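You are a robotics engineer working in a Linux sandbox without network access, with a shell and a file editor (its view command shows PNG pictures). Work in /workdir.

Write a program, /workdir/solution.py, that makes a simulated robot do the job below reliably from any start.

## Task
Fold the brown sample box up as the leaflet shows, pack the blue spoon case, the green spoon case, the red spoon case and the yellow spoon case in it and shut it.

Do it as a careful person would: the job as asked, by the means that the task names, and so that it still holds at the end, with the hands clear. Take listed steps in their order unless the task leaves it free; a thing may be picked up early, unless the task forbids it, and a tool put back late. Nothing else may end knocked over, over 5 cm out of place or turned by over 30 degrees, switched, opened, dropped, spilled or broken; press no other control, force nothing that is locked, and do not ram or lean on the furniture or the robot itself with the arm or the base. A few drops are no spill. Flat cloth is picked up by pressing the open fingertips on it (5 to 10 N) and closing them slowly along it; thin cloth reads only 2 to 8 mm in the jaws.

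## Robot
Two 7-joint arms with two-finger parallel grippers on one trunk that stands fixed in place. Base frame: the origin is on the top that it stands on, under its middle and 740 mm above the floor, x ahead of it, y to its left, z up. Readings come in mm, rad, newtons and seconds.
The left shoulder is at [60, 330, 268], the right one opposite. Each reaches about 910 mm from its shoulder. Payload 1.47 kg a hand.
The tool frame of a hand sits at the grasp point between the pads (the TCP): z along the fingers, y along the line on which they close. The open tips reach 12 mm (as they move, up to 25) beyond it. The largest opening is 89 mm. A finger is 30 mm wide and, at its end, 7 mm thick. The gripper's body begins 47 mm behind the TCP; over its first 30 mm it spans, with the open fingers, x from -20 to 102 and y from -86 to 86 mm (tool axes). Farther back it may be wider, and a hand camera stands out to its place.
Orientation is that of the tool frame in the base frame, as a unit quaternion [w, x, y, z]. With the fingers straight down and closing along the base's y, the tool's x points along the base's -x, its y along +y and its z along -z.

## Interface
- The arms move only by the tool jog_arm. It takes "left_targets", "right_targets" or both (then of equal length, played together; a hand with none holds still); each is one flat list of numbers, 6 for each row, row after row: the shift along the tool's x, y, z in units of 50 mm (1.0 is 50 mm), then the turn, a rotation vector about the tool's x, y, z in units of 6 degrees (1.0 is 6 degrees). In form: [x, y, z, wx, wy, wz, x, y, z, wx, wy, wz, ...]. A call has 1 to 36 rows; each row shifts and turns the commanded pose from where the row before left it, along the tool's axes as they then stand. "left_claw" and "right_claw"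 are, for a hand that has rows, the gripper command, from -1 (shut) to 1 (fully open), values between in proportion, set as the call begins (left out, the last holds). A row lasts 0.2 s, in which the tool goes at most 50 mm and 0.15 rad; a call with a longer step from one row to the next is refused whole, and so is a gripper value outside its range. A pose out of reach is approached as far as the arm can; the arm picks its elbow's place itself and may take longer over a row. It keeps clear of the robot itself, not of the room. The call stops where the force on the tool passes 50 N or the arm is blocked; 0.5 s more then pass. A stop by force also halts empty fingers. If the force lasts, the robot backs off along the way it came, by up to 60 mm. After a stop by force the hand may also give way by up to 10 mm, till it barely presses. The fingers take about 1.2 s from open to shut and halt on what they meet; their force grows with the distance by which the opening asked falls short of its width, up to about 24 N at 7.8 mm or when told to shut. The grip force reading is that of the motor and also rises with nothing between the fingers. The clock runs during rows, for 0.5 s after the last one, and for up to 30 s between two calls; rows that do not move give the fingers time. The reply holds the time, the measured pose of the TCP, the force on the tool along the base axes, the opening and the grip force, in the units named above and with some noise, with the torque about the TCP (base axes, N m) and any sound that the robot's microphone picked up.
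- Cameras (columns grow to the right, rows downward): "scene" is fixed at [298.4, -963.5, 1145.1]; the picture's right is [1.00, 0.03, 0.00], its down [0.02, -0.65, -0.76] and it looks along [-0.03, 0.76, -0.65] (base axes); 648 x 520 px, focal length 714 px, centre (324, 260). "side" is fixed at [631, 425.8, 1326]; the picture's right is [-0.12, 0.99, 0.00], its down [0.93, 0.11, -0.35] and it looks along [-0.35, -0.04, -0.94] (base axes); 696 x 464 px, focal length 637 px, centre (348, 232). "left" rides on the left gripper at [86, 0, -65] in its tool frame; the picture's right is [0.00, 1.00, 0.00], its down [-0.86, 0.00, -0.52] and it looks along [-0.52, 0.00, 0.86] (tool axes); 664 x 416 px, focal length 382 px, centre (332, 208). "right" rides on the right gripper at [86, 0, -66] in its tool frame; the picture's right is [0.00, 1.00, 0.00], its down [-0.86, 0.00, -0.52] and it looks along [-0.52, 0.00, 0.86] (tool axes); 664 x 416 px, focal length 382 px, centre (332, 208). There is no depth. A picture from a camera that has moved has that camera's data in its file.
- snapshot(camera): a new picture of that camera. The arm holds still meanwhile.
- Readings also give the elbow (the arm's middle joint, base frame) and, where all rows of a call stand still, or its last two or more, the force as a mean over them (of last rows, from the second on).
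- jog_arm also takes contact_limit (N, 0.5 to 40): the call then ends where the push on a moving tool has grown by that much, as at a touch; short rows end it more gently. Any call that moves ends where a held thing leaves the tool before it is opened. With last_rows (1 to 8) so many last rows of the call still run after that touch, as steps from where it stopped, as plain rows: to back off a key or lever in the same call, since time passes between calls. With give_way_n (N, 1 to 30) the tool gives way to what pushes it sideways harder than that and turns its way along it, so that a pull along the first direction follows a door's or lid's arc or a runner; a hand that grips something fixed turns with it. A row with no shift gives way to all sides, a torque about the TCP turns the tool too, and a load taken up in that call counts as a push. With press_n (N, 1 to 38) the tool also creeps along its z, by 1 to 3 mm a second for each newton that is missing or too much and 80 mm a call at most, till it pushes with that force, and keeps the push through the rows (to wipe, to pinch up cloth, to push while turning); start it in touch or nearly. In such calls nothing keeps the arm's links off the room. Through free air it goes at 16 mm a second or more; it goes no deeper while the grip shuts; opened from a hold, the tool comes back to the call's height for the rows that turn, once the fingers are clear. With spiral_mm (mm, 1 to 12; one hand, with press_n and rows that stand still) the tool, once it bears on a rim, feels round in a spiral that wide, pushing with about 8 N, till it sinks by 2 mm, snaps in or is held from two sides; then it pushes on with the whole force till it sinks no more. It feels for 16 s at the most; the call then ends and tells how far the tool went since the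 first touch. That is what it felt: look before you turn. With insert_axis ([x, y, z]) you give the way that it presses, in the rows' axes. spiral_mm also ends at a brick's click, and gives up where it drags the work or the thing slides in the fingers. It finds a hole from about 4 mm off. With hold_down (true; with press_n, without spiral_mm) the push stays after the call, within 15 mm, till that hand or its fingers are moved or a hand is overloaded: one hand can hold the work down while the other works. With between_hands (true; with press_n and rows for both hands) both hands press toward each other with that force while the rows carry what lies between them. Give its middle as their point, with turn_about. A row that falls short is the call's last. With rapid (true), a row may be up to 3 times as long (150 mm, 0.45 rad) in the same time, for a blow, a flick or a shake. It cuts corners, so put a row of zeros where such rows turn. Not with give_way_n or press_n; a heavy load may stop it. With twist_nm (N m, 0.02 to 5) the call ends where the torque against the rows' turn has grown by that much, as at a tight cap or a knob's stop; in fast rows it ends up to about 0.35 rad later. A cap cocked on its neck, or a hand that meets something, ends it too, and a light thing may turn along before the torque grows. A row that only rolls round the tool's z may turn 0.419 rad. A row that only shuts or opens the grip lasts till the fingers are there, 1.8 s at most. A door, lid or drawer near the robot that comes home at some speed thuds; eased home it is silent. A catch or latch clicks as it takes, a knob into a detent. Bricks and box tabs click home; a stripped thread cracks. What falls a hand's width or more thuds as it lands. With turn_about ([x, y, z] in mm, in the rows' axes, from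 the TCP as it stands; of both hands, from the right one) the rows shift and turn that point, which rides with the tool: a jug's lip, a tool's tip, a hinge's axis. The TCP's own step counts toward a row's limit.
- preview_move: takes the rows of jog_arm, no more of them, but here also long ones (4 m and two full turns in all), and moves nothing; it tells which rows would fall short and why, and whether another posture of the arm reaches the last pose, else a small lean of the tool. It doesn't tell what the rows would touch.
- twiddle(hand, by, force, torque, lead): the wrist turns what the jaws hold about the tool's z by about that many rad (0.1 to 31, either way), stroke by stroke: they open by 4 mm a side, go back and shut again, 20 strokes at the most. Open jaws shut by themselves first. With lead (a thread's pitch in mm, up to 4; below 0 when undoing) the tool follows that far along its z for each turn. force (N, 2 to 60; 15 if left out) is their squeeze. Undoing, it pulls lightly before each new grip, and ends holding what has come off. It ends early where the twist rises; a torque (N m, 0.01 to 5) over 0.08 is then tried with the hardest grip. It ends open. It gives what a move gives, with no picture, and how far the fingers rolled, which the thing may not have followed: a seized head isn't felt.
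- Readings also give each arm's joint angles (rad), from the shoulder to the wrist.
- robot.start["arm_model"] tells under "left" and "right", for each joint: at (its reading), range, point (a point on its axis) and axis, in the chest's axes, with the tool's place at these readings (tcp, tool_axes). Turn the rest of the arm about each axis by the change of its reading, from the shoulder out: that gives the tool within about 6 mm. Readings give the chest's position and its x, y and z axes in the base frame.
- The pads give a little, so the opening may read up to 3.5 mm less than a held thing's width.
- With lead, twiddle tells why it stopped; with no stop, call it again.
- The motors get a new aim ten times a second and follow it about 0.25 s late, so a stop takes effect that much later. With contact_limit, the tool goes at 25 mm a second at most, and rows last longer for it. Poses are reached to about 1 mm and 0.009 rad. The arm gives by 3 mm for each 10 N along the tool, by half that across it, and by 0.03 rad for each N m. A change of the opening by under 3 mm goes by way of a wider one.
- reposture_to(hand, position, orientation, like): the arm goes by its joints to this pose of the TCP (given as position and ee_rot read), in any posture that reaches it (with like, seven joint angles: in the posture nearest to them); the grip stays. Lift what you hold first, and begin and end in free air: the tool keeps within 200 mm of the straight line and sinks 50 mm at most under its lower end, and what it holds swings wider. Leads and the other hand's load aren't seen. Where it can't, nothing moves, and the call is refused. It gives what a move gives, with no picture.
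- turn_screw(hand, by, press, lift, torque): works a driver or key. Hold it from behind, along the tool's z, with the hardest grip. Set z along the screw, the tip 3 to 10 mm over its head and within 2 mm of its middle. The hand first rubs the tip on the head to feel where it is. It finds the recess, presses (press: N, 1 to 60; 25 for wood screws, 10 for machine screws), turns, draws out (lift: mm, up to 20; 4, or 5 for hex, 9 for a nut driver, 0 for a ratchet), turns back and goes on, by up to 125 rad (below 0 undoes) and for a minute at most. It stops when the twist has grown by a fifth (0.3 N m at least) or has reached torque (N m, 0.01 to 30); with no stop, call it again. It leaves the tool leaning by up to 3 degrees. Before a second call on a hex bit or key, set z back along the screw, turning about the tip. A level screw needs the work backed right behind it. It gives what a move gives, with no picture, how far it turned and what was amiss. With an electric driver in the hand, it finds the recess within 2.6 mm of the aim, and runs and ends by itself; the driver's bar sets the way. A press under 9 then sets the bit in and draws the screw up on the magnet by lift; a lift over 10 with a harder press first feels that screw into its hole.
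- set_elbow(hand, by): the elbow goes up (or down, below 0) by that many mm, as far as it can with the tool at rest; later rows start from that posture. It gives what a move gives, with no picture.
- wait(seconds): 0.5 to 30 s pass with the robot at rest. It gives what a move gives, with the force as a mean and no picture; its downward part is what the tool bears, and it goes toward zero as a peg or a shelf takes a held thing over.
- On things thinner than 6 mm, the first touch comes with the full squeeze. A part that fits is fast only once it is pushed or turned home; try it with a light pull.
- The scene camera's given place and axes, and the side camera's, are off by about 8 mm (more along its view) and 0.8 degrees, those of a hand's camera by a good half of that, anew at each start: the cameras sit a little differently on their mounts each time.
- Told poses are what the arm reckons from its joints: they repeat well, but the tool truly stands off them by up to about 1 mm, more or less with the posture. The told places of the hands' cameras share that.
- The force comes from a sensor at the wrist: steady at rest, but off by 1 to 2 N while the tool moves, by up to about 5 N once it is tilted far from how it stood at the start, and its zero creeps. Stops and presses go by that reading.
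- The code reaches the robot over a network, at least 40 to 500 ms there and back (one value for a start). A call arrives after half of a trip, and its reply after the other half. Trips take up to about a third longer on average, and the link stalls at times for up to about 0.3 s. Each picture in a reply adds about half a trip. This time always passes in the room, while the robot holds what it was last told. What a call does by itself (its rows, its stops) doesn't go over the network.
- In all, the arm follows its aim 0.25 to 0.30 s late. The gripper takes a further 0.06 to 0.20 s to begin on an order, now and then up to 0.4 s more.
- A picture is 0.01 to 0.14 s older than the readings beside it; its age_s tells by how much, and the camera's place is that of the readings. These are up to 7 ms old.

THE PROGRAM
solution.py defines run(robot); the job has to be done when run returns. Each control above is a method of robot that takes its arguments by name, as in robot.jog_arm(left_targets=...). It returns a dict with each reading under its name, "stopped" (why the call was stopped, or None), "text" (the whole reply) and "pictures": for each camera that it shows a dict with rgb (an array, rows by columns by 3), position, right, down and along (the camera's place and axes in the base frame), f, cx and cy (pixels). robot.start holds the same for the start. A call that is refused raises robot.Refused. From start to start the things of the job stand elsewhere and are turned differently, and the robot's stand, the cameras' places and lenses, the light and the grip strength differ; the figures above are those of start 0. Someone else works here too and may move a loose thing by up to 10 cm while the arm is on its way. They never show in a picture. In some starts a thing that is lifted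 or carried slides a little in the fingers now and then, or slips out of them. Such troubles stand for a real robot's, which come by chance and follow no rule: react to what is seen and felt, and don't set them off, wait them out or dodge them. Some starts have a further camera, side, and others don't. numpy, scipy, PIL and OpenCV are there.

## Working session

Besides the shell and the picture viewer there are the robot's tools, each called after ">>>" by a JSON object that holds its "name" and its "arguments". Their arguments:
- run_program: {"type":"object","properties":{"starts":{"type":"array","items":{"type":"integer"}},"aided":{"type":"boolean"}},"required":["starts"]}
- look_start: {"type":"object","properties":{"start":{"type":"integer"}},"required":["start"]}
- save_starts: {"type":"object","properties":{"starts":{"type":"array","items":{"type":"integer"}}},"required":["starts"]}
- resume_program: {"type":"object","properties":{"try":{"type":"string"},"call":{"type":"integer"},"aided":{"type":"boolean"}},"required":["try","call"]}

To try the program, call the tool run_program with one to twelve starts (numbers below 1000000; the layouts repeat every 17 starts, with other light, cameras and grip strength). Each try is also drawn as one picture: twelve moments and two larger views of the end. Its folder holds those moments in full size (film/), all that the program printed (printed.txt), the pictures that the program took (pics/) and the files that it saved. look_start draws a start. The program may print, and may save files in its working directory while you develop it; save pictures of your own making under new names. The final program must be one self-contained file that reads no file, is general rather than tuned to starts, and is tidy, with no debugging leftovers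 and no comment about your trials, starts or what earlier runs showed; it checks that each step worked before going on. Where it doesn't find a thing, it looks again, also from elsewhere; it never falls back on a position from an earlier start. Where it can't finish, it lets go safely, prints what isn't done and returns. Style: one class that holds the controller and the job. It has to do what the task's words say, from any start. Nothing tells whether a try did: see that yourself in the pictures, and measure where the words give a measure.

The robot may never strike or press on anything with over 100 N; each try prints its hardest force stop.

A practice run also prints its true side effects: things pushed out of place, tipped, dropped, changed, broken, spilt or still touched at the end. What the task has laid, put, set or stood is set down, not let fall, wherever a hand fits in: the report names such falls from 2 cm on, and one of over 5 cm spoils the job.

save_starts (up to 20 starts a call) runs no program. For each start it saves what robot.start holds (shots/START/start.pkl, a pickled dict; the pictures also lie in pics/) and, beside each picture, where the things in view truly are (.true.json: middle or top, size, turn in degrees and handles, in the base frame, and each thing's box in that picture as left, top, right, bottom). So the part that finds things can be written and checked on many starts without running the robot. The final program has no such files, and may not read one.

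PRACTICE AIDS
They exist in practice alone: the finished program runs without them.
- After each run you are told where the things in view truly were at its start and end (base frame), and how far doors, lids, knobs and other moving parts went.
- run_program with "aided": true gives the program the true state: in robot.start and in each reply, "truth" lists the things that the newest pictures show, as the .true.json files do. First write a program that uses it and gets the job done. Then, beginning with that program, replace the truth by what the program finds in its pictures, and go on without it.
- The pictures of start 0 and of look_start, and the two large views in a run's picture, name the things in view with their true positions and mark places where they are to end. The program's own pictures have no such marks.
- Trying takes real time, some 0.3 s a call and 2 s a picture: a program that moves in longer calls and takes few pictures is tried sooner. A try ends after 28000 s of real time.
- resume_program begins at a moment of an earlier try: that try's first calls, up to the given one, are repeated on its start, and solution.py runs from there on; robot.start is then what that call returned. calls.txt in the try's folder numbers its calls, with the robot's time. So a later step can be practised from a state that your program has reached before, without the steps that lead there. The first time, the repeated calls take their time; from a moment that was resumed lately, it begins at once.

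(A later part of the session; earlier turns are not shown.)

```bash
cd /workdir && cat src/a_head.py src/b_util.py src/b_init.py
```

```text
"""Fold the sample box, pack the four spoon cases and shut the lid.

Lengths are in mm and angles in degrees.  A pose is (TCP, tool axes).  The box frame has its origin
under the middle of the box's floor, u toward the front wall, v to the left of u and z up; a place
is (x, y, angle) of that frame on the table.
"""
import itertools
import re
from collections import Counter
from contextlib import suppress
from types import SimpleNamespace

import cv2
import numpy as np
from scipy import ndimage, sparse
from scipy.optimize import least_squares
from scipy.sparse.csgraph import connected_components, dijkstra
from scipy.spatial import ConvexHull, cKDTree
from scipy.spatial.transform import Rotation

HANDS = ('left', 'right')
OTHER = {'left': 'right', 'right': 'left'}
U, V, UP = np.eye(3)

# The arm: each link's end in that link's axes, and the joints that turn the other way on the left.
UPPER_ARM, FOREARM, WRIST = np.array([[52.5, 0, 293], [-77.5, 0, 342.5], [-76, 0, 247]])
MIRROR = {'left': np.array([-1, 1, -1, 1, -1, 1, -1]), 'right': np.ones(7)}
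FOOT_RADIUS, SHOULDER_RADIUS, ELBOW_ROOM = 64.0, 140.0, 200.0
# The hand as balls in the tool frame: x, y, z, radius, and the share of the opening added to y.
HAND = np.array([[0, s * y, z, r, s * k] for y, z, r, k in
                 ((3, 11, 13, .5), (5, -10, 16, .5), (22, -40, 23, .42), (13, -78, 38, 0), (13, -112, 38, 0))
                 for s in (1, -1)]
                + [[-40, 0, -102, 25, 0], [52, 0, -108, 20, 0], [92, 0, -82, 27, 0],
                   [0, 0, -158, 43, 0], [0, 0, -203, 45, 0], [0, 0, -247, 48, 0]], float)
LINK_BALLS, WRIST_BALLS = 6, 14
RADII = np.r_[HAND[:, 3], 58, 58, 58, 60, 66, 62]
CAMERA_PLACE = np.array([86.0, 0.0, -65.0])
CAMERA_AXES = np.array([[0, -.855, -.519], [1, 0, 0], [0, -.519, .855]])
STEREO_STEPS = CAMERA_AXES.T[:2] * [[45], [-45]]
FULL_GAP = 88.8
HOVER, LOOKOUT = 125.0, 270.0
STRIDES = (30, 15, 7)

# The map of the room: its lowest corner, its number of cells and their size.
MAP_CORNER, MAP_SHAPE, CELL = np.array([-400.0, -1000.0, 0.0]), (130, 200, 45), 10.0
AREA = np.array([(x, y, 0) for x in range(0, 601, 50) for y in range(-650, 651, 50)], float)

# The blank: panel -> (the panel it hangs on, a point of its crease, the way out from there, outline).
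CARD = 3.0
PANELS = {
    'floor': (None, (0, 0), U, [(-66.5, -91.5), (66.5, -91.5), (66.5, 91.5), (-66.5, 91.5)]),
    'front wall': ('floor', (66.5, 0), U, [(66.5, -91.5), (113.5, -91.5), (113.5, 91.5), (66.5, 91.5)]),
    'wall top': ('front wall', (113.5, 0), U, [(113.5, -89), (119.5, -89), (119.5, 89), (113.5, 89)]),
    'inner wall': ('wall top', (119.5, 0), U, [(119.5, -89), (165.5, -87), (165.5, 87), (119.5, 89)]),
    'back wall': ('floor', (-66.5, 0), -U, [(-66.5, -91.5), (-113.5, -91.5), (-113.5, 91.5), (-66.5, 91.5)]),
    'lid': ('back wall', (-113.5, 0), -U, [(-113.5, -87), (-236, -87), (-236, 87), (-113.5, 87)]),
    'flap': ('lid', (-236, 0), -U, [(-236, -82), (-274, -70), (-274, 70), (-236, 82)]),
}
SIDES = {'left': -1, 'right': 1}
for side_name, sign in SIDES.items():
    for part, (parent, crease, out, corners) in {
        'side': ('floor', (0, 91.5), V, [(-63.5, 91.5), (63.5, 91.5), (63.5, 138.5), (-63.5, 138.5)]),
        'front ear': (side_name + ' side', (63.5, 115), U,
                      [(63.5, 93.5), (123.5, 93.5), (123.5, 127), (103.5, 137), (63.5, 137)]),
        'back ear': (side_name + ' side', (-63.5, 115), -U,
                     [(-63.5, 93.5), (-117.5, 93.5), (-117.5, 127), (-97.5, 137), (-63.5, 137)]),
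        'wing': ('lid', (-185, 87), V, [(-119, 87), (-125, 101), (-139, 114.5), (-160, 126), (-214, 126), (-229, 87)]),
        'tab': ('inner wall', (165.5, 51), U, [(165.5, 33), (168.5, 33), (168.5, 69), (165.5, 69)]),
    }.items():
        PANELS[side_name + ' ' + part] = (parent, np.multiply(crease, (1, sign)), out * (1, sign, 1),
                                          np.multiply(corners, (1, sign)))
LID_PIVOT, BACK_HEIGHT, LID_LENGTH = np.array([-66.5, 0, CARD / 2]), 47.0, 122.5
PINCH = np.array([63.5, 0, 26])
SETTING = 36  # rows for which a fold is held so that it springs back less
CREASED = ['left side', 'right side', 'flap', 'left wing', 'right wing']
ROLLED = dict.fromkeys(['front wall', 'wall top', 'inner wall', 'left side', 'right side',
                        'left front ear', 'right front ear'], 90.0)
SHUT = dict.fromkeys(['back wall', 'lid', 'flap', 'left wing', 'right wing', 'left back ear', 'right back ear'], 90.0)

# The cases: their width, the corners of their dark outline, the range of hue and the saturation of each, and their places in the box.
CASE_WIDTH = 36.0
CASE_CORNERS = np.array(list(itertools.product((-29, 29), (-16, 16), (5, 20))), float)
HUES = {'blue': (195, 245, .6), 'green': (95, 175, .42), 'red': (-20, 14, .6), 'yellow': (38, 65, .65)}
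SLOTS = np.array([(u, v, 0) for u in (-29, 23) for v in (-42, 42)], float)
GRASP_GAP, GRASP_HEIGHT, DRAG_GAP = 52.0, 8.0, 70.0


class Trouble(Exception):
    """A move or a step did not go as it should."""


class NoWay(Trouble):
    """An arm cannot get to where it is wanted."""


def sin(angle):
    return np.sin(np.radians(angle))


def cos(angle):
    return np.cos(np.radians(angle))


def wrap(angle, period=360.0):
    return (angle + period / 2) % period - period / 2


def norm(vector):
    return np.linalg.norm(vector, axis=-1)


def unit(vector):
    return vector / np.maximum(norm(vector), 1e-9)[..., None]


def dot(a, b):
    return (a * b).sum(-1)


def bearing(vector):
    return np.degrees(np.arctan2(vector[..., 1], vector[..., 0]))


def heading(angle):
    return np.stack([cos(angle), sin(angle), np.zeros_like(angle, float)], -1)


def yaw(angle):
    first = heading(angle)
    return np.stack([first, np.cross(UP, first), first * 0 + UP], -1)


def grid(*values):
    return np.stack(np.meshgrid(*values, indexing='ij'), -1).astype(float)


def axes(fingers, camera):
    """Tool axes from the way the fingers point and the side that the camera is on."""
    z = unit(fingers)
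    x = unit(camera - z * dot(camera, z))
    return np.column_stack([x, np.cross(z, x), z])


def leaning(toward, angle):
    """The way the fingers point when the hand's body leans toward a level direction."""
    return -toward * sin(angle) - UP * cos(angle)


def tip_pose(point, fingers, camera, gap=0.0):
    """The pose that puts the middle between the fingertips at a point."""
    turn = axes(fingers, camera)
    reach = np.sqrt(55.0 ** 2 - (gap / 2 - 9.6) ** 2) - 29.85
    return np.asarray(point, float) - turn[:, 2] * reach, turn


def moved(pose, by):
    return pose[0] + by, pose[1]


def above(pose, height):
    return moved(pose, UP * max(0.0, height - pose[0][2]))


def stack(poses):
    return np.array([pose[0] for pose in poses]), np.array([pose[1] for pose in poses])


def subdivided(poses, step):
    """A way through poses in steps that a row can take."""
    way = poses[:1]
    for (point, turn), (goal, goal_turn) in zip(poses, poses[1:]):
        twist = Rotation.from_matrix(turn.T @ goal_turn).as_rotvec()
        count = max(1, int(np.ceil(max(norm(goal - point) / step, norm(twist) / .12) - 1e-6)))
        way += [(point + (goal - point) * share, turn @ Rotation.from_rotvec(twist * share).as_matrix())
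                for share in np.arange(1, count + 1) / count]
    return way


def rows(way):
    """The flat list of rows that leads from each of these poses to the next."""
    points, turns = stack(way)
    back = turns[:-1].transpose(0, 2, 1)
    shifts = (back @ np.diff(points, axis=0)[..., None])[..., 0]
    twists = Rotation.from_matrix(back @ turns[1:]).as_rotvec(degrees=True)
    return np.c_[shifts / 50, twists / 6].round(7).ravel().tolist()


def spread(place, points):
    """Points of the box frame in the base frame, for one place or for a stack of them."""
    place = np.asarray(place, float)
    return points @ np.swapaxes(yaw(place[..., 2]), -1, -2) + (place * (1, 1, 0))[..., None, :]


def placed(place, pose):
    """A pose of the box frame in the base frame."""
    return spread(place, pose[0][None])[0], yaw(place[2]) @ pose[1]


def rim(corners, spacing):
    """Points along the edges of a polygon."""
    return np.concatenate([np.linspace(a, b, int(norm(b - a) / spacing) + 1, endpoint=False)
                           for a, b in zip(corners, np.roll(corners, -1, 0))])


def panels(folds):
    """The corners of each panel, its outer face first, at these angles of the creases."""
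    frames, shape = {None: (np.eye(3), np.zeros(3))}, {}
    for name, (parent, crease, out, corners) in PANELS.items():
        turn, shift = frames[parent]
        angle, pivot = folds.get(name, 0.0), np.array([*crease, CARD / 2])
        if angle:
            bend = Rotation.from_rotvec(np.cross(out, UP) * angle, degrees=True).as_matrix()
            turn, shift = turn @ bend, shift + turn @ (pivot - bend @ pivot)
        frames[name] = turn, shift
        shape[name] = np.array([(u, v, z) for z in (0, CARD) for u, v in corners]) @ turn.T + shift
    return shape


def edges(folds, names=PANELS, spacing=20.0):
    """Points along the edges of these panels."""
    shape = panels(folds)
    return np.concatenate([rim(shape[name][:len(shape[name]) // 2], spacing) for name in names])


def family(name):
    """A panel and all that hang on it."""
    return [name] * (name in PANELS) + [kin for child in PANELS if PANELS[child][0] == name for kin in family(child)]


def outcomes(name):
    """The angles at which the creases may stand after a try at a step, the intended ones first."""
    if name in CREASED:
        return [{**dict.fromkeys(family(name), -33.0 * (angle > 40)), name: angle}
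                for angle in (72 if name == 'flap' else 83, 0, 12, 30, 50)]
    if 'ear' in name:
        return [{name: angle} for angle in (80 if 'front' in name else 90, -33, 0, 30)]
    if name == 'front wall':
        return [ROLLED] + [dict(zip(ROLLED, (*angles, 77, 77, 80, 80)))
                           for angles in ((0, 0, 0), (3, 3, 8), (25, 20, 0), (25, 40, 20), (45, 60, 40))]
    raised = [{'back wall': back, 'lid': lid} for back in (40, 0, 12, 26, 55, 70) for lid in (0, 15, 30, 45, 60)]
    shut = [{**SHUT, 'lid': angle} for angle in (90, 80, 70, 55)]
    return {'back wall': raised, 'lid': shut + raised}.get(name, [{}])


def stance(work, hold=(), gaps=(0, 0), hands=HANDS, **details):
    """A way to do a step: key poses of the working and the holding hand, their openings, and who may work."""
    return SimpleNamespace(work=work, hold=hold, gaps=gaps, hands=hands, **details)


def holding(point, away, camera):
    """The pose of shut fingertips on flat card, with the hand leaning away from the work."""
    return tip_pose(point + CARD * UP, leaning(away, 15), camera)


def upright(origin, out, camera):
    """A function that gives the pose of shut, upright fingertips by distance out from a point and height."""
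    return lambda distance, height: tip_pose(origin + out * distance + UP * height, -UP, camera)


def lid_end(back, lid):
    """Where the lid's far crease is at these angles of the back wall and the lid."""
    return LID_PIVOT + BACK_HEIGHT * rising(back) + LID_LENGTH * rising(back + lid)


def rising(angle):
    """The direction of a panel behind the floor that has risen by an angle."""
    return UP * sin(angle) - U * cos(angle)


def pushing(point, lean, camera, under=0.0, gap=0.0):
    """The pose in which the front finger, leaning back, has a point on its face this far from its tip."""
    fingers, face = leaning(-U, lean), rising(180 - lean)
    return tip_pose(point + fingers * under - face * (gap / 2 + min(12, 6.5 + under / 4)), fingers, camera, gap)


class Job:
    """The controller of both arms, and the job that it does with them."""

    def __init__(self, robot):
        start = robot.start
        self.robot, self.last = robot, start
        self.shoulder = {hand: np.add(start['chest position'], start['arm_model'][hand]['point'][1]) for hand in HANDS}
        self.aim = {hand: self.pose(hand) for hand in HANDS}
        self.zero = {hand: np.zeros(3) for hand in HANDS}
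        self.load = {hand: 0.0 for hand in HANDS}
        self.mounts = np.zeros((2, 6))
        self.tints = {hand: np.ones(3, np.float32) for hand in HANDS}
        self.place, self.folds, self.cases, self.packed = None, {}, {}, []
        self.done, self.tries, self.barred, self.calibrated, self.clicks = set(), Counter(), [], False, 0
        self.table = np.zeros((0, 3))
        self.inside = np.array([picture['position'] for picture in start['pictures'].values()], float)
        arms = [self.discs(self.balls_now(hand)[0], RADII + 45) for hand in HANDS]
        self.chart(np.zeros((0, 3)), np.concatenate([*arms, self.discs(list(self.shoulder.values()), ELBOW_ROOM)]))
```

```bash
cd /workdir && cat src/c_motion.py
```

```text
    # ------------------------------------------------------------------ moving the arms

    def pose(self, hand):
        w, x, y, z = self.last[hand + '_ee_rot']
        return np.array(self.last[hand + '_position'], float), Rotation.from_quat([x, y, z, w]).as_matrix()

    def joints(self, hand):
        return np.array(self.last[hand + '_joint angles'], float)

    def gap(self, hand):
        return self.last[hand + '_finger_gap']

    def force(self, hand):
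        """The force on the tool since it was last tared, in the box frame."""
        return (np.array(self.last[hand + '_ft_force'], float) - self.zero[hand]) @ yaw(self.place[2])

    def tare(self, hand):
        self.zero[hand] = np.array(self.last[hand + '_ft_force'], float)

    def jog(self, paths, step=40.0, gaps=None, rest=0, limit=None, check=True):
        """Move hands through lists of poses; a hand without any keeps its aim, and so its push."""
        ways = {hand: subdivided([self.aim[hand], *paths.get(hand, ())], step) for hand in HANDS}
        count = max(map(len, ways.values())) + rest
        ways = {hand: way + way[-1:] * (count - len(way)) for hand, way in ways.items()}
        extra = {hand + '_claw': float(np.clip(2 * gap / FULL_GAP - 1, -1, 1)) for hand, gap in (gaps or {}).items()}
        if limit:
            extra['contact_limit'] = limit
        for first in range(0, count - 1, 36):
            targets = {hand + '_targets': rows(way[first:first + 37]) for hand, way in ways.items()}
            self.last = self.robot.jog_arm(**targets, **extra)
            self.clicks += self.last['text'].count('click')
            eased = re.search(r'row (\d+).*left the tool', self.last['stopped'] or '')
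            if eased and not any(self.load.values()):  # card that gives way between the fingers ends a call too
                self.aim = {hand: self.pose(hand) for hand in HANDS}
                left = min(first + int(eased[1]) + 1, count - 1)
                return self.jog({hand: way[left:] for hand, way in ways.items()}, step, None, 0, limit)
            if self.last['stopped']:
                break
        self.arrive({hand: path[-1] for hand, path in paths.items()}, check)

    def arrive(self, goals, check=True):
        """Note the new aims, or raise if the last call was stopped or fell short of them."""
        if self.last['stopped']:
            self.aim = {hand: self.pose(hand) for hand in HANDS}
            raise Trouble(self.last['stopped'])
        self.aim.update(goals)
        for hand, goal in goals.items():
            short = norm(self.pose(hand)[0] - goal[0])
            if check and short > 6 + .7 * norm(self.last[hand + '_ft_force']):
                self.jog({hand: [self.pose(hand)]}, check=False)
                raise Trouble('the %s hand stayed %.0f mm short of its aim' % (hand, short))

    def go(self, hand, poses, gap=None, **options):
        """Move one hand through poses of the box frame."""
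        self.jog({hand: [placed(self.place, pose) for pose in poses]},
                 gaps=None if gap is None else {hand: gap}, **options)

    def nudge(self, hand, by, **options):
        """Shift one hand's aim along the axes of the box frame."""
        self.jog({hand: [moved(self.aim[hand], yaw(self.place[2]) @ by)]}, **options)

    def steer(self, hand, pose, **options):
        """Move to a pose of the box frame, aiming off by as much as the load bends the arm aside."""
        bent = np.clip((self.aim[hand][0] - self.pose(hand)[0]) * (1, 1, 0), -8, 8)
        self.go(hand, [moved(pose, bent @ yaw(self.place[2]))], **options)

    def grip(self, gaps):
        """Open or shut hands and give the fingers time."""
        change = max((abs(gap - self.gap(hand)) for hand, gap in gaps.items()), default=0)
        if change > 1:
            self.jog({}, gaps=gaps, rest=2 + int(change / 14))

    def rise(self, hands=HANDS, height=HOVER):
        self.jog({hand: [above(self.aim[hand], height)] for hand in hands}, step=25)

    def overlook(self, hands=HANDS):
        """Rise as high as there is room, for a wider view."""
        for hand in hands:
            poses = [above(self.aim[hand], height) for height in np.linspace(HOVER, LOOKOUT, 7)[1:]]
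            apart = self.apart(self.balls_at(hand, poses, self.gap(hand)), self.balls_now(OTHER[hand]))[:, 0]
            free = np.minimum(self.room(hand, *stack(poses), self.gap(hand)), apart - 15) > 0
            if free[0]:
                self.jog({hand: [poses[np.argmin(np.r_[free, False]) - 1]]})

    # ------------------------------------------------------------------ reach and clearance

    def links(self, hand, joints):
        """TCP, tool axes, wrist and elbow for a stack of joint angles."""
        q = np.atleast_2d(joints) * MIRROR[hand]
        upper = Rotation.from_euler('ZYZ', q[:, :3])
        lower = upper * Rotation.from_euler('YZ', q[:, 3:5] * (1, 0))
        last = lower * Rotation.from_euler('ZY', q[:, 4:6])
        elbow = self.shoulder[hand] + upper.apply(UPPER_ARM)
        wrist = elbow + lower.apply(FOREARM)
        turns = (last * Rotation.from_rotvec(np.outer(q[:, 6] + np.pi, UP))).as_matrix()
        return wrist + last.apply(WRIST), turns, wrist, elbow

    def posture(self, hand, points, turns, passing=False):
        """For stacked poses with the elbow up: the links, the joint angles and the margin of reach.

        In poses that are only passed, the wrist may straighten: the arm then swings its elbow aside.
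        """
        shoulder, fingers = self.shoulder[hand], turns[:, :, 2]
        upper, lower = norm(UPPER_ARM), norm(FOREARM)
        back = points - fingers * WRIST[2]
        outward = unit((back - shoulder) * (1, 1, 0))
        aside = unit(outward - fingers * dot(outward, fingers)[:, None])
        for _ in range(4):
            wrist = back + aside * WRIST[0]
            span, level = norm(wrist - shoulder), unit((wrist - shoulder) * (1, 1, 0))
            corner = np.arccos(np.clip((upper ** 2 + span ** 2 - lower ** 2) / (2 * upper * span), -1, 1))
            rise = np.arcsin((wrist - shoulder)[:, 2] / span) + corner
            elbow = shoulder + upper * (level * np.cos(rise)[:, None] + UP * np.sin(rise)[:, None])
            fall = np.arctan2((wrist - elbow)[:, 2], dot(wrist - elbow, level)) + np.arctan(FOREARM[0] / FOREARM[2])
            forearm = level * np.cos(fall)[:, None] + UP * np.sin(fall)[:, None]
            across = forearm - fingers * dot(forearm, fingers)[:, None]
            bend = dot(across, aside)
            aside = unit(aside + 2 * unit(across) * np.sign(bend)[:, None])
        roll = np.arctan2(dot(aside, turns[:, :, 1]), dot(aside, turns[:, :, 0]))
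        pitch = np.arctan2(UPPER_ARM[2], UPPER_ARM[0]) - rise
        sideways, hinge = np.cross(UP, level), np.cross(aside, fingers)
        joints = np.stack([np.radians(bearing(level)), pitch, 0 * pitch, np.pi / 2 - pitch - fall,
                           np.arctan2(dot(np.cross(sideways, hinge), forearm), dot(sideways, hinge)),
                           np.arctan2(bend, dot(forearm, fingers)), -roll], -1) * MIRROR[hand]
        wrist_margin = np.where(passing & (bend < .3), 99, np.minimum(100 * (2.9 - abs(roll)), 250 * (bend - .12)))
        margin = np.min([span - 150, 632 - span, dot(wrist - shoulder, outward) - 60, wrist_margin], axis=0)
        return (points, turns, wrist, elbow), joints, margin

    def balls(self, hand, links, gap):
        """The middles of the balls that stand for an arm, those of the hand first."""
        points, turns, wrist, elbow = links
        local = HAND[:, :3] + np.outer(HAND[:, 4], V) * gap
        arm = [wrist + (elbow - wrist) * t for t in (0, .25, .5, .75, 1)] + [(elbow + self.shoulder[hand]) / 2]
        return np.concatenate([points[:, None] + local @ turns.transpose(0, 2, 1), np.stack(arm, 1)], 1)

    def balls_at(self, hand, poses, gap):
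        return self.balls(hand, self.posture(hand, *stack(poses))[0], gap)

    def balls_now(self, hand):
        return self.balls(hand, self.pose_links(hand), self.gap(hand))

    def pose_links(self, hand):
        return stack([self.pose(hand)]) + self.links(hand, self.joints(hand))[2:]

    def clearance(self, hand, balls, first=0):
        """How far each stack of balls keeps from the room's things, from this ball on, and from the robot."""
        cells = np.moveaxis((balls - MAP_CORNER) / CELL, -1, 0)
        clear = ndimage.map_coordinates(self.field, cells, order=1, mode='nearest')
        clear[:, :first] = np.inf
        clear[:, :len(HAND)] = np.minimum(clear[:, :len(HAND)], self.off_feet(balls[:, :len(HAND)]))
        off = balls - self.shoulder[OTHER[hand]]
        off -= UP * np.clip(off[..., 2:], 0, 110)
        return (np.minimum(clear, norm(off) - SHOULDER_RADIUS) - RADII).min(1)

    def off_feet(self, points):
        """How far points stay from the arms' columns, their flanges and the plugs behind them."""
        x, y, z = np.moveaxis(points, -1, 0)
        ahead, aside = x - self.shoulder['left'][0], abs(y) - self.shoulder['left'][1]
        column = np.hypot(ahead, aside) - np.interp(z, (20, 45, 170, 210), (FOOT_RADIUS, 49, 49, FOOT_RADIUS))
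        return np.minimum(column, np.sqrt((ahead + 70) ** 2 + aside ** 2 + (z - 25) ** 2) - 35)

    def room(self, hand, points, turns, gap=0.0, first=0):
        """For stacked poses, the lesser of the margin of reach and the clearance."""
        links, _, margin = self.posture(hand, points, turns)
        return np.minimum(margin, self.clearance(hand, self.balls(hand, links, gap), first))

    @staticmethod
    def apart(mine, theirs, hands=True):
        """The clearance between two arms, for each posture of one against each of the other."""
        a, b = mine.reshape(-1, 3), theirs.reshape(-1, 3)
        off = np.sqrt(np.maximum(dot(a, a)[:, None] + dot(b, b) - 2 * a @ b.T, 0))
        off = off.reshape(*mine.shape[:2], *theirs.shape[:2])
        if not hands:
            off[:, :WRIST_BALLS, :, :WRIST_BALLS] = np.inf
        return (off - RADII[:, None, None] - RADII).min(axis=(1, 3))

    # ------------------------------------------------------------------ travelling

    def route(self, hand, start, joints, goal, other):
        """Poses to pass on a free way up, across by the joints and down, or None."""
        box = cKDTree(spread(self.place, edges(self.folds))) if self.place is not None else None

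        def free(balls):
            off = (box.query(balls)[0] - RADII).min(1) - self.load[hand] if box else np.full(len(balls), 99.0)
            return np.array([self.clearance(hand, balls), self.apart(balls, other)[:, 0], off]).min(1)

        ends = np.r_[self.balls(hand, self.links(hand, joints), self.gap(hand)), self.balls_at(hand, [goal], self.gap(hand))]
        needed = np.minimum(free(ends) - 4, (0, 15, 20))
        foot = self.shoulder[hand] * (1, 1, 0)
        detours = [(0, None), *itertools.product((.5, 0, 1), (400, 300, 235, 500))]
        for (share, radius), height in itertools.product(detours, (HOVER, 190, LOOKOUT)):
            way = [above(start, height), above(goal, height)]
            if radius:
                middle = self.links(hand, (1 - share, share) @ self.posture(hand, *stack(way))[1])
                way.insert(1, (foot + unit((middle[0][0] - foot) * (1, 1, 0)) * radius + UP * height, middle[1][0]))
            _, stops, margin = self.posture(hand, *stack([start, *way, goal]))
            rise = stops[1] - stops[0]
            stops[:2] = joints, joints + rise * (abs(rise).max() < 1)
            passed = np.concatenate([np.linspace(a, b, 12) for a, b in zip(stops, stops[1:])])
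            links = self.links(hand, passed)
            if margin[1:-1].min() >= min(0, margin[[0, -1]].min()) - 5 and links[0][12:-12, 2].min() > HOVER - 25 \
                    and np.all(free(self.balls(hand, links, self.gap(hand))) >= needed):
                return way + [goal]
        return None

    def follow(self, hand, way):
        """Take a route: straight up, across by the joints where it is far, and straight down."""
        if norm(way[0][0] - self.aim[hand][0]) > 2:
            self.jog({hand: way[:1]}, step=25)
        for pose in way[1:-1]:
            like = self.posture(hand, *stack([pose]))[1][0]
            if abs(like - self.joints(hand)).max() < .3:
                self.jog({hand: [pose]})
                continue
            x, y, z, w = Rotation.from_matrix(pose[1]).as_quat().tolist()
            self.aim[OTHER[hand]] = self.pose(OTHER[hand])
            try:
                self.last = self.robot.reposture_to(hand=hand, position=pose[0].tolist(), orientation=[w, x, y, z],
                                                    like=like.tolist())
            except self.robot.Refused as refusal:
                raise NoWay('the %s arm was refused its way: %s' % (hand, refusal))
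            self.arrive({hand: pose})
        if norm(way[-1][0] - way[-2][0]) > 2:
            self.jog({hand: way[-1:]}, step=25)

    def rests(self, hand, avoid):
        """Poses in which an arm may wait clear of some postures of the other, the best first."""
        foot = self.shoulder[hand] * (1, 1, 0)
        roll = self.joints(hand)[6] * MIRROR[hand][6]
        poses = [(foot + heading(angle) * radius + UP * height, axes(-UP, heading(angle - np.degrees(turn))))
                 for angle in range(-90, 91, 15) for radius in (270, 330, 400) for height in (170, 250)
                 for turn in (np.clip(roll, -2.6, 2.6), 0, 1.5, -1.5)]
        links, joints, margin = self.posture(hand, *stack(poses))
        balls = self.balls(hand, links, self.gap(hand))
        room, apart = np.minimum(margin, self.clearance(hand, balls)), self.apart(balls, avoid).min(1)
        merit = np.minimum(apart, 90) + np.minimum(room, 25) - 10 * abs(joints - self.joints(hand)).sum(1)
        return [poses[i] for i in np.argsort(-merit) if room[i] > 3 and apart[i] > 5][:1]

    def travel(self, goals, later=()):
        """Bring hands to poses of the base frame; an idle arm also makes way for the later poses of the other."""
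        goals = dict(goals)
        ends = {hand: self.balls_at(hand, [goal, *later], self.gap(hand)) for hand, goal in goals.items()}
        for hand in HANDS:
            if hand not in goals and self.apart(self.balls_now(hand), ends[OTHER[hand]]).min() < 40:
                goals.update({hand: pose for pose in self.rests(hand, ends[OTHER[hand]])})
        asides = [[(hand, pose) for pose in self.rests(
            hand, np.concatenate([self.balls_now(OTHER[hand]), ends.get(OTHER[hand], self.balls_now(OTHER[hand]))]))]
            for hand in HANDS]
        for before in ([], *asides, asides[0] + asides[1], asides[1] + asides[0]):
            for order in itertools.permutations(goals.items()):
                at = {hand: (self.aim[hand], self.joints(hand)) for hand in HANDS}
                balls, legs = {hand: self.balls_now(hand) for hand in HANDS}, []
                for hand, goal in before + list(order):
                    end = self.balls_at(hand, [goal], self.gap(hand))
                    way = self.apart(end, balls[OTHER[hand]]).min() > -3 and self.route(
                        hand, *at[hand], goal, balls[OTHER[hand]])
                    if not way:
                        break
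                    legs.append((hand, way))
                    at[hand], balls[hand] = (goal, self.posture(hand, *stack([goal]))[1][0]), end
                else:
                    for hand, way in legs:
                        self.follow(hand, way)
                    return
        raise NoWay('there is no free way for the arms')
```

```bash
cd /workdir && cat src/d_vision.py
```

```text
    # ------------------------------------------------------------------ pictures

    def snap(self, hand):
        """A picture of a hand's camera, with what the robot hides in it marked."""
        picture = self.robot.snapshot(camera=hand)['pictures'][hand]
        shot = SimpleNamespace(
            hand=hand, rgb=np.asarray(picture['rgb']), eye=np.array(picture['position'], float), f=picture['f'],
            axes=np.column_stack([picture['right'], picture['down'], picture['along']]),
            centre=np.array([picture['cx'], picture['cy']]) - .5, warmth=None,
            balls={name: self.balls_now(name)[0] for name in HANDS})
        red, green, blue = cv2.split(cv2.blur(np.float32(shot.rgb), (3, 3)))
        dark = (np.maximum(red, blue) < 62) & (red - blue < .3 * (red + 10))
        dark = cv2.morphologyEx(np.uint8(dark), cv2.MORPH_OPEN, np.ones((7, 7)))
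        rays = unit(self.rays(shot, grid(*map(range, dark.shape[::-1]))[::2, ::2])).astype(np.float32)
        column = [(shoulder * (1, 1, 0) + UP * z, FOOT_RADIUS + 4)
                  for shoulder in self.shoulder.values() for z in range(0, 300, 35)]
        pole = [(U * x + UP * z, r) for x, z, r in ((0, 0, 52), (0, 40, 56), (45, 85, 50), (-35, 85, 50))]
        held = [(self.pose(hand)[0] + 20 * self.pose(hand)[1][:, 2], 42)] * bool(self.load[hand])
        hidden = np.zeros(rays.shape[:2], bool)
        for middle, radius in [*zip(shot.balls[OTHER[hand]], RADII + 8), *column, *pole, *held]:
            off = middle - shot.eye
            hidden |= rays @ off.astype(np.float32) > np.sqrt(max(dot(off, off) - radius ** 2, 0))
        hidden = cv2.resize(hidden.T.astype(np.uint8), dark.shape[::-1], interpolation=cv2.INTER_NEAREST)
        shot.hidden = (cv2.dilate(dark, np.ones((7, 7))) | hidden) > 0
        return shot

    def camera(self, shot, mounts=None):
        """Where a picture was taken from and the camera's axes, with the error of its mount taken out."""
        mount = (self.mounts if mounts is None else mounts)[HANDS.index(shot.hand)]
        return shot.eye + shot.axes @ mount[:3], shot.axes @ Rotation.from_rotvec(mount[3:], degrees=True).as_matrix()

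    def rays(self, shot, pixels, mounts=None):
        flat = (pixels - shot.centre) / shot.f
        return np.concatenate([flat, np.ones_like(flat[..., :1])], -1) @ self.camera(shot, mounts)[1].T

    def pixels(self, shot, points):
        eye, turn = self.camera(shot)
        local = (points - eye) @ turn
        return shot.centre + shot.f * local[..., :2] / np.maximum(local[..., 2:], 1e-3)

    def sample(self, shot, image, points):
        """An image's values where rows of points are seen; NaN outside it."""
        pixels = np.clip(self.pixels(shot, points), -9, 9999).astype(np.float32)
        return cv2.remap(image, pixels, None, cv2.INTER_LINEAR, borderValue=np.nan)

    @staticmethod
    def cast(eye, rays, height=0.0):
        """Where rays from an eye meet a level plane."""
        return eye + rays * (eye[2] - height) / np.maximum(-rays[..., 2:], .08 * norm(rays)[..., None])

    def balanced(self, shot):
        return cv2.GaussianBlur(shot.rgb.astype(np.float32) + 4, (0, 0), .7) / self.tints[shot.hand]

    def warmth(self, shot):
        """How much browner than grey each pixel is: about 0.5 on card, 0 on the table, NaN where hidden."""
        if shot.warmth is None:
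            red, green, blue = np.moveaxis(self.balanced(shot), -1, 0)
            warmth = np.log(red / blue)
            share = (green - blue) / np.maximum(red - blue, 1)
            other = cv2.blur(((warmth > .3) & ((share < .25) | (warmth > 1.25))).astype(np.float32), (5, 5)) > .5
            shot.warmth = np.where(shot.hidden | other, np.nan, np.clip(warmth, -.05, .8)).astype(np.float32)
        return shot.warmth

    def balance(self, shots):
        """Take each camera's colour cast from the grey that fills most of its pictures."""
        for hand in {shot.hand for shot in shots}:
            colours = np.concatenate([shot.rgb[::6, ::6].reshape(-1, 3) for shot in shots if shot.hand == hand]) + 4.0
            ratios = np.log(colours / colours[:, 1:2])[colours[:, 1] > 80]
            grey = np.zeros(3)
            for reach in (.25, .12, .08):
                grey = np.median(ratios[abs(ratios - grey).max(1) < reach], axis=0)
            self.tints[hand] = np.exp(grey).astype(np.float32)

    # ------------------------------------------------------------------ finding the box

    def shadow(self, eye, place, shape):
        """The corners of each panel as cast on the table from an eye."""
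        corners = self.cast(eye, spread(place, np.concatenate(list(shape.values()))) - eye)[:, :2]
        return np.split(corners, np.cumsum([len(panel) for panel in shape.values()])[:-1])

    @staticmethod
    def raster(polygons, corner, size, cell):
        mask = np.zeros(size, np.uint8)
        for polygon in polygons:
            hull = cv2.convexHull(np.int32(np.round((polygon - corner)[:, ::-1] / cell * 16)))
            cv2.fillConvexPoly(mask, hull, 1, shift=4)
        return mask

    def plan_view(self, shot, corner, size, cell):
        """A picture laid on the table: 1 for card, -1 for anything else, 0 where hidden or too far."""
        ground = grid(np.arange(size[0]) * cell + corner[0], np.arange(size[1]) * cell + corner[1], [0])[:, :, 0]
        card = np.nan_to_num(np.clip((self.sample(shot, self.warmth(shot), ground) - .2) / .08, -1, 1))
        return card * (norm(ground - shot.eye) < 2.3 * shot.eye[2])

    def search(self, shots):
        """Put the box where its outline from above covers the most card."""
        cell, size = 5.0, (260, 400)
        card = sum(self.plan_view(shot, MAP_CORNER, size, cell) for shot in shots)
        card = np.clip(card, -1, 1).astype(np.float32)
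        best = 0.0
        for angle in range(0, 360, 4):
            outline = [spread((0, 0, angle), corners)[:, :2] for corners in panels(self.folds).values()]
            mask = self.raster(outline, -60 * cell, (121, 121), cell)
            score = cv2.filter2D(card, -1, mask.astype(np.float32), borderType=cv2.BORDER_CONSTANT) / mask.sum()
            if score.max() > best:
                best = score.max()
                self.place = np.r_[MAP_CORNER[:2] + cell * np.array(np.unravel_index(score.argmax(), size)), angle]
        return best

    def scan(self, shots, states, strides=()):
        """Take the set of crease angles and, by these strides, the place whose silhouette covers the most card."""
        corner, size, cell = self.place[:2] - 450, (360, 360), 2.5
        cards = [(self.camera(shot)[0], self.plan_view(shot, corner, size, cell)) for shot in shots]
        shapes = [panels({**self.folds, **state}) for state in states]

        def score(place, state):
            return sum((card * self.raster(self.shadow(eye, place, shapes[state]), corner, size, cell)).sum()
                       for eye, card in cards) - .3 * state

        best = 0
        for stride in [*strides, 0]:
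            moves = np.r_[[0 * U], np.eye(3), -np.eye(3)] * (stride, stride, stride / 3)
            for _ in range(6 * bool(stride)):
                move = max(moves, key=lambda move: score(self.place + move, best))
                self.place = self.place + move
                if not move.any():
                    break
            best = max(range(len(states)), key=lambda state: score(self.place, state))
        self.folds = {**self.folds, **states[best]}
        return score(self.place, best)

    def contour(self, shot, reach):
        """Points of the box's silhouette, as shares of pairs of corners, and the card's edge seen near each."""
        eye = self.camera(shot)[0]
        polygons = self.shadow(eye, self.place, panels(self.folds))
        corners, pairs, first = np.concatenate(polygons), [], 0
        for polygon in polygons:
            hull = cv2.convexHull(np.float32(polygon), returnPoints=False)[:, 0] + first
            first += len(polygon)
            for a, b in zip(hull, np.roll(hull, -1)):
                count = min(int(norm(corners[b] - corners[a]) / 6), 40)
                pairs += [(a, b, (k + .5) / count) for k in range(count)]
        a, b, share = (np.array(column) for column in zip(*pairs))
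        points = corners[a] + (corners[b] - corners[a]) * share[:, None]
        normals = unit(corners[b] - corners[a])[:, ::-1] * (1, -1)
        mask = self.raster(polygons, self.place[:2] - 500, (1000, 1000), 1.0)
        outer = ~np.any([mask[tuple(np.clip(np.round(points + normals * d - self.place[:2] + 500), 0, 999).astype(int).T)]
                         for d in (2, 5)], axis=0)
        offsets = np.arange(-reach - 3, reach + 3.1, .5)
        lines = points[:, None] + normals[:, None] * offsets[:, None]
        lines = np.concatenate([lines, 0 * lines[..., :1]], -1)
        windows = np.lib.stride_tricks.sliding_window_view(self.sample(shot, self.warmth(shot), lines), 13, axis=1)
        inside, outside = windows[..., :6].mean(2), windows[..., 7:].mean(2)
        drop = np.where((inside > .16) & (outside < np.clip(inside / 2, .1, .3)), inside - outside, 0)
        found = np.argmax(drop * np.exp(-(offsets[6:-6] / reach) ** 2 * (.7 if reach > 6 else .1)), axis=1)
        rows = np.arange(len(points))
        shown = outer & (norm(points - eye[:2]) < 1.9 * eye[2]) & np.isfinite(drop + inside + outside)[:, len(offsets) // 2 - 6]
        good = shown & (drop[rows, found] > .12) & np.isfinite(inside + outside)[rows, np.minimum(found + 2, drop.shape[1] - 1)]
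        return SimpleNamespace(a=a[good], b=b[good], share=share[good, None], normals=normals[good], shown=shown.sum(),
                               pixels=self.pixels(shot, lines[rows, found + 6])[good],
                               close=(abs(offsets[found + 6])[good] < 2.6).sum())

    def fit(self, shots, creases=(), reaches=(12, 6, 4), calibrate=False, slack=20.0, doubt=0.0):
        """Fit the box's place, some creases and, if asked, the cameras' mounts; gives the share of outline that fits."""
        spreads = np.r_[slack, slack, .4 * slack, np.full(len(creases), 8.0), np.tile([3, 3, 7, .35, .35, .35], 2 * calibrate)]
        prior = np.r_[self.place, [self.folds.get(name, 0.0) for name in creases], np.zeros(12 * calibrate)]
        values = np.r_[prior[:3 + len(creases)], self.mounts.ravel()[:12 * calibrate]]

        def unpack(x):
            return (x[:3], {**self.folds, **dict(zip(creases, x[3:]))}, x[-12:].reshape(2, 6) if calibrate else self.mounts)

        def misses(x):
            place, folds, mounts = unpack(x)
            corners, parts = spread(place, np.concatenate(list(panels(folds).values()))), []
            for shot, seen in zip(shots, contours):
                eye = self.camera(shot, mounts)[0]
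                model = self.cast(eye, corners[seen.a] * (1 - seen.share) + corners[seen.b] * seen.share - eye)
                miss = model - self.cast(eye, self.rays(shot, seen.pixels, mounts))
                parts.append(dot(miss[:, :2], seen.normals) * np.minimum(1, 350 / norm(model - eye)))
            miss = np.concatenate(parts) / scale
            return np.r_[np.sign(miss) * np.sqrt(np.log1p(miss ** 2)), 2 * (x - prior) / spreads]

        for reach in reaches:
            contours, scale = [self.contour(shot, reach) for shot in shots], reach / 4
            values = least_squares(misses, values, x_scale=spreads, max_nfev=12).x
            self.place, self.folds, self.mounts = unpack(values)
        contours = [self.contour(shot, 4) for shot in shots]
        return (sum(seen.close for seen in contours) + doubt * 15) / (sum(seen.shown for seen in contours) + 15)

    # ------------------------------------------------------------------ finding the cases

    def sight_case(self, shot, colour):
        """How well a picture shows a case, a dark outline round its colour and a pale spoon, and where."""
        def slopes(image):
            return np.dstack([cv2.Sobel(np.float32(image), cv2.CV_32F, *order) / 8 for order in ((1, 0), (0, 1))])

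        def match(image, template):
            return cv2.filter2D(image, -1, np.float32(template), borderType=cv2.BORDER_CONSTANT)

        hue, saturation, value = np.moveaxis(cv2.cvtColor(self.balanced(shot) / 255, cv2.COLOR_RGB2HSV), -1, 0)
        low, high, vivid = HUES[colour]
        tinge = np.clip(1.5 * saturation / vivid - .5, 0, 1) * ((hue - low) % 360 < high - low) * (value > .09)
        labels, _ = ndimage.label(cv2.dilate(np.uint8(cv2.blur(tinge, (3, 3)) > .6), np.ones((9, 9))))
        eye, best, steps = self.camera(shot)[0], (0.0, None), np.arange(-80.0, 81)
        for label in np.argsort(-np.bincount(labels.ravel())[1:])[:4] + 1:
            points = self.cast(eye, self.rays(shot, np.argwhere(labels == label)[:, ::-1]), 13.0)
            middle, extent = (points.min(0) + points.max(0)) / 2, np.ptp(points, axis=0).max()
            if not 25 < extent < 170 or norm(middle - eye) > 1.7 * eye[2] or self.support(middle) < 0:
                continue
            plane = middle + grid(steps, steps, [0])[:, :, 0]
            seen = np.nan_to_num(self.sample(shot, tinge, plane))
            edge = np.nan_to_num(slopes(-np.log(self.sample(shot, value * (1 - saturation) + .06, plane))))
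            edge /= norm(edge)[..., None] + .04
            for angle in range(0, 180, 3):
                corners = spread((*middle[:2], angle), CASE_CORNERS)
                whole, spoon = (self.raster([self.cast(eye, points - eye, 13.0)[:, :2]], middle[:2] - 55, (111, 111), 1.0)
                                for points in (corners, middle + (corners - middle) * (.3, .2, 0) + 6 * UP))
                outline = slopes(cv2.GaussianBlur(np.float32(whole), (0, 0), .8))
                score = sum(match(edge[..., k], outline[..., k]) for k in (0, 1)) / norm(outline).sum()
                score *= np.clip(5 * match(seen, whole / whole.sum() - .5 * spoon / spoon.sum()), 0, 1)
                if score.max() > best[0]:
                    best = score.max(), np.r_[plane[np.unravel_index(score.argmax(), score.shape)][:2], angle]
        return best

    def spot_cases(self, shots, colours):
        """Note where these cases are; gives those that were seen."""
        sights = {colour: max((self.sight_case(shot, colour) for shot in shots), key=lambda sight: sight[0])
                  for colour in colours}
        seen = {colour: place for colour, (score, place) in sights.items() if score > .42
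                or score > .15 and colour in self.cases and abs(wrap(place - self.cases[colour], 180)).max() < 7}
        self.cases.update(seen)
        return set(seen)

    # ------------------------------------------------------------------ mapping the room

    def depth(self, first, second):
        """Points on the edges that two pictures of one camera, a step apart, both show."""
        (eye, turn), (other_eye, other_turn) = self.camera(first), self.camera(second)
        across = unit(other_eye - eye)
        common = axes(turn[:, 2] - across * dot(turn[:, 2], across), across)
        size = first.hidden.shape[::-1] if abs(dot(across, turn[:, 0])) > .7 else first.hidden.shape
        lens, level_lens = (np.array([[first.f, 0, x], [0, first.f, y], [0, 0, 1]])
                            for x, y in (first.centre, np.divide(size, 2)))
        warps = [level_lens @ common.T @ own @ np.linalg.inv(lens) for own in (turn, other_turn)]
        greys = [cv2.warpPerspective(cv2.GaussianBlur(cv2.cvtColor(shot.rgb, cv2.COLOR_RGB2GRAY), (0, 0), .9), warp, size,
                                     borderMode=cv2.BORDER_REPLICATE) for shot, warp in zip((first, second), warps)]
        matcher = cv2.StereoSGBM_create(0, 160, 7, P1=200, P2=800, disp12MaxDiff=1, preFilterCap=63,
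                                        uniquenessRatio=25, speckleWindowSize=60, speckleRange=1)
        shifts = matcher.compute(*(np.pad(grey, ((0, 0), (160, 0)), 'edge') for grey in greys))[:, 160:] / 16
        slope_x, slope_y = (abs(cv2.Sobel(greys[0], cv2.CV_32F, *order)) / 8 for order in ((1, 0), (0, 1)))
        hidden, other_hidden = (cv2.warpPerspective(np.uint8(shot.hidden), warp, size, borderValue=1)
                                for shot, warp in zip((first, second), warps))
        rows, columns = np.nonzero((shifts > 20) & (slope_x > 2.2) & (slope_x > .6 * slope_y) & (hidden == 0))
        matched = np.int32(columns - shifts[rows, columns])
        keep = (matched > 6) & (other_hidden[rows, np.maximum(matched, 0)] == 0)
        rows, columns = rows[keep], columns[keep]
        rays = np.c_[columns, rows, np.ones(len(rows))] @ np.linalg.inv(level_lens).T @ common.T
        points = eye + rays * (first.f * norm(other_eye - eye) / shifts[rows, columns])[:, None]
        return points[(points[:, 2] > -12) & (norm(points - eye) < 700)]

    def robot_parts(self):
        """Points that fill the pole between the arms, its foot and its bracket."""
        points = grid(np.arange(-80, 81, CELL), np.arange(-50, 51, CELL), np.arange(0, 450, CELL)).reshape(-1, 3)
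        x, y, z = points.T
        return points[(np.hypot(x, y) < np.where(z < 70, 50, 25)) | ((abs(y) < 35) & (z > 60) & (z < 110))]

    def chart(self, points, inside):
        """Make the fields of distance from things and from where a wall might stand."""
        def distances(solids):
            cells = np.round((solids - MAP_CORNER) / CELL).astype(int)
            empty = np.ones(MAP_SHAPE, bool)
            empty[tuple(cells[np.all((cells >= 0) & (cells < MAP_SHAPE), axis=1)].T)] = False
            return ndimage.distance_transform_edt(empty, CELL)

        self.inside = np.concatenate([self.inside, inside])
        walls = ConvexHull(self.inside[:, :2]).equations
        ground = MAP_CORNER[:2] + CELL * grid(*map(range, MAP_SHAPE[:2]))
        within = -(ground @ walls[:, :2].T + walls[:, 2]).max(-1)
        self.things = points
        self.field = np.minimum(distances(np.concatenate([points, self.robot_parts()])), within[..., None])
        self.ground = np.minimum(cKDTree(points[:, :2]).query(ground)[0], within)

    @staticmethod
    def discs(middles, radii):
        return (np.asarray(middles)[:, None] + heading(np.arange(0, 360, 15)) * np.reshape(radii, (-1, 1, 1))).reshape(-1, 3)

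    def table_edges(self, points):
        """Long straight lines at the table's height with the robot and the box on one side, as half-planes."""
        stands = np.array([self.place, *self.shoulder.values(), *self.cases.values()])[:, :2]
        cells = np.unique(np.round(points[:, :2] / 6), axis=0) * 6
        lines = []
        for _ in range(8):
            normals = heading(np.arange(0, 180, .5))[:, :2]
            votes = np.array([np.histogram(cells @ normal, 800, (-1600, 1600))[0] for normal in normals])
            votes = ndimage.convolve1d(votes, [1, 2, 1], axis=1)
            turn, step = np.unravel_index(votes.argmax(), votes.shape)
            normal, offset = normals[turn], step * 4.0 - 1598
            on = abs(cells @ normal - offset) < 9
            along = np.unique(np.round(cells[on] @ (normal[::-1] * (1, -1)) / 20))
            cells = cells[~on]
            if len(along) < 8:
                break
            sides = np.sign(offset - stands @ normal)
            if np.ptp(along) >= 13 and abs(sides.sum()) == len(sides):
                lines.append(np.r_[-normal, offset] * sides[0])
        return np.reshape(lines, (-1, 3))

    def map_room(self, triples):
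        """Sort what the stereo pictures show into the robot, the box, the table's edges and other things."""
        clouds = []
        for middle, *others in triples:
            points = np.concatenate([self.depth(middle, other) for other in others])
            off = np.min([(norm(points[:, None] - balls) - RADII).min(1) for balls in middle.balls.values()], axis=0)
            clouds.append(points[off > 25])
        points = np.concatenate(clouds)
        points = points[self.off_robot(points) > 12]
        corner, size = self.place[:2] - 500, (500, 500)
        outline = [spread(self.place, corners)[:, :2] for corners in panels(self.folds).values()]
        on_box = cv2.dilate(self.raster(outline, corner, size, 2.0), np.ones((9, 9)))
        points = points[on_box[tuple(np.clip((points[:, :2] - corner) / 2, 0, 499).astype(int).T)] == 0]
        cells, index, counts = np.unique(np.round(points / 6), axis=0, return_inverse=True, return_counts=True)
        points = np.stack([np.bincount(index.ravel(), column) for column in points.T], -1) / counts[:, None]
        crowd = np.array([counts[near].sum() for near in cKDTree(points).query_ball_point(points, 18)])
        extent = cKDTree(points).query_ball_point(points, 40, return_length=True)
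        tall = (points[:, 2] > 9) & (crowd > 60) & (extent > 25)
        alone = cKDTree(np.r_[points[tall, :2], [[0, 0]]]).query(points[:, :2])[0] > 14
        self.table = self.table_edges(points[alone & (points[:, 2] < 9)])
        things = points[tall | ~alone & (crowd > 60) & (abs(points[:, 2] - 8) < 12)]
        things = things[(self.support(things) > 12) | (things[:, 2] > 20)]
        things[:, 2] = np.maximum(things[:, 2], 0)
        tree = cKDTree(things[:, :2])
        _, groups = connected_components(tree.sparse_distance_matrix(tree, 15))
        things = things[np.isin(groups, groups[self.off_robot(things) > np.where(things[:, 2] > 30, 75, 130)])]
        unseen = things[things[:, 2] > 100, None] + UP * np.arange(20, 160, 20)[:, None]
        work = np.r_[spread(self.place, edges(self.folds)), np.reshape(list(self.cases.values()), (-1, 3))]
        self.chart(np.r_[things, unseen.reshape(-1, 3)], np.r_[things, self.discs(work, 150)])

    def support(self, points):
        """How far points lie inside the table's edges."""
        return (points[..., :2] @ self.table[:, :2].T + self.table[:, 2]).min(-1, initial=999)

    # ------------------------------------------------------------------ looking round

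    def lookouts(self, hand, targets):
        """Free poses to look down from, and which of the targets each shows."""
        spots = grid(np.arange(0, 520, 50), np.arange(-700, 701, 50), [LOOKOUT]).reshape(-1, 3)
        turns = np.array([axes(-UP, heading(angle)) for angle in range(0, 360, 30)])
        points, turns = np.repeat(spots, len(turns), 0), np.tile(turns, (len(spots), 1, 1))
        free = np.min([self.room(hand, points + turns @ step, turns) for step in (0 * U, *STEREO_STEPS)], axis=0) > 10
        points, turns = points[free], turns[free]
        eyes = points + turns @ CAMERA_PLACE
        sight = targets - eyes[:, None]
        local = sight @ (turns @ CAMERA_AXES)
        right, down = np.moveaxis(local[..., :2] / np.maximum(local[..., 2:], 1), -1, 0)
        shown = (abs(right) < .72) & (down > -.42) & (down < np.where(abs(right) < .25, .08, .4))
        for foot in (*self.shoulder.values(), 0 * U):
            flat, off = sight[..., :2], foot[:2] - eyes[:, None, :2]
            nearest = flat * np.clip(dot(off, flat) / np.maximum(dot(flat, flat), 1), 0, 1)[..., None]
            shown &= norm(nearest - off) > FOOT_RADIUS
        return list(zip(points, turns)), shown

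    def views(self, targets, hands=HANDS, again=.1):
        """Go to one lookout after the other, each the best for what is least seen yet; yields the hand."""
        options = [(hand, pose, shown) for hand in hands for pose, shown in zip(*self.lookouts(hand, targets))]
        weights = np.ones((len(options), len(targets)))
        shown = np.array([option[2] for option in options]).reshape(weights.shape)
        sides = np.array([option[1][1][:, 0] for option in options])
        for _ in range(min(len(options), 16)):
            far = np.array([norm(pose[0] - self.aim[hand][0]) for hand, pose, _ in options])
            best = int(np.argmax((weights * shown).sum(1) * (1 - far / 4000)))
            hand, pose, seen = options[best]
            gain = (weights[best] * seen).mean()
            alike = (1 + sides @ sides[best]) / 2
            weights[:, seen] *= (again + (1 - again) * again * (1 - alike))[:, None]
            try:
                self.travel({hand: pose})
            except Trouble:
                weights[best] = 0
                continue
            yield hand, gain

    def stereo(self, hand):
        """Three pictures of a hand's camera: from where it is and from a step along each of its picture's axes."""
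        start, shots = self.aim[hand], [self.snap(hand)]
        for step in STEREO_STEPS:
            self.jog({hand: [moved(start, start[1] @ step)]}, rest=1)
            shots.append(self.snap(hand))
        return shots
```

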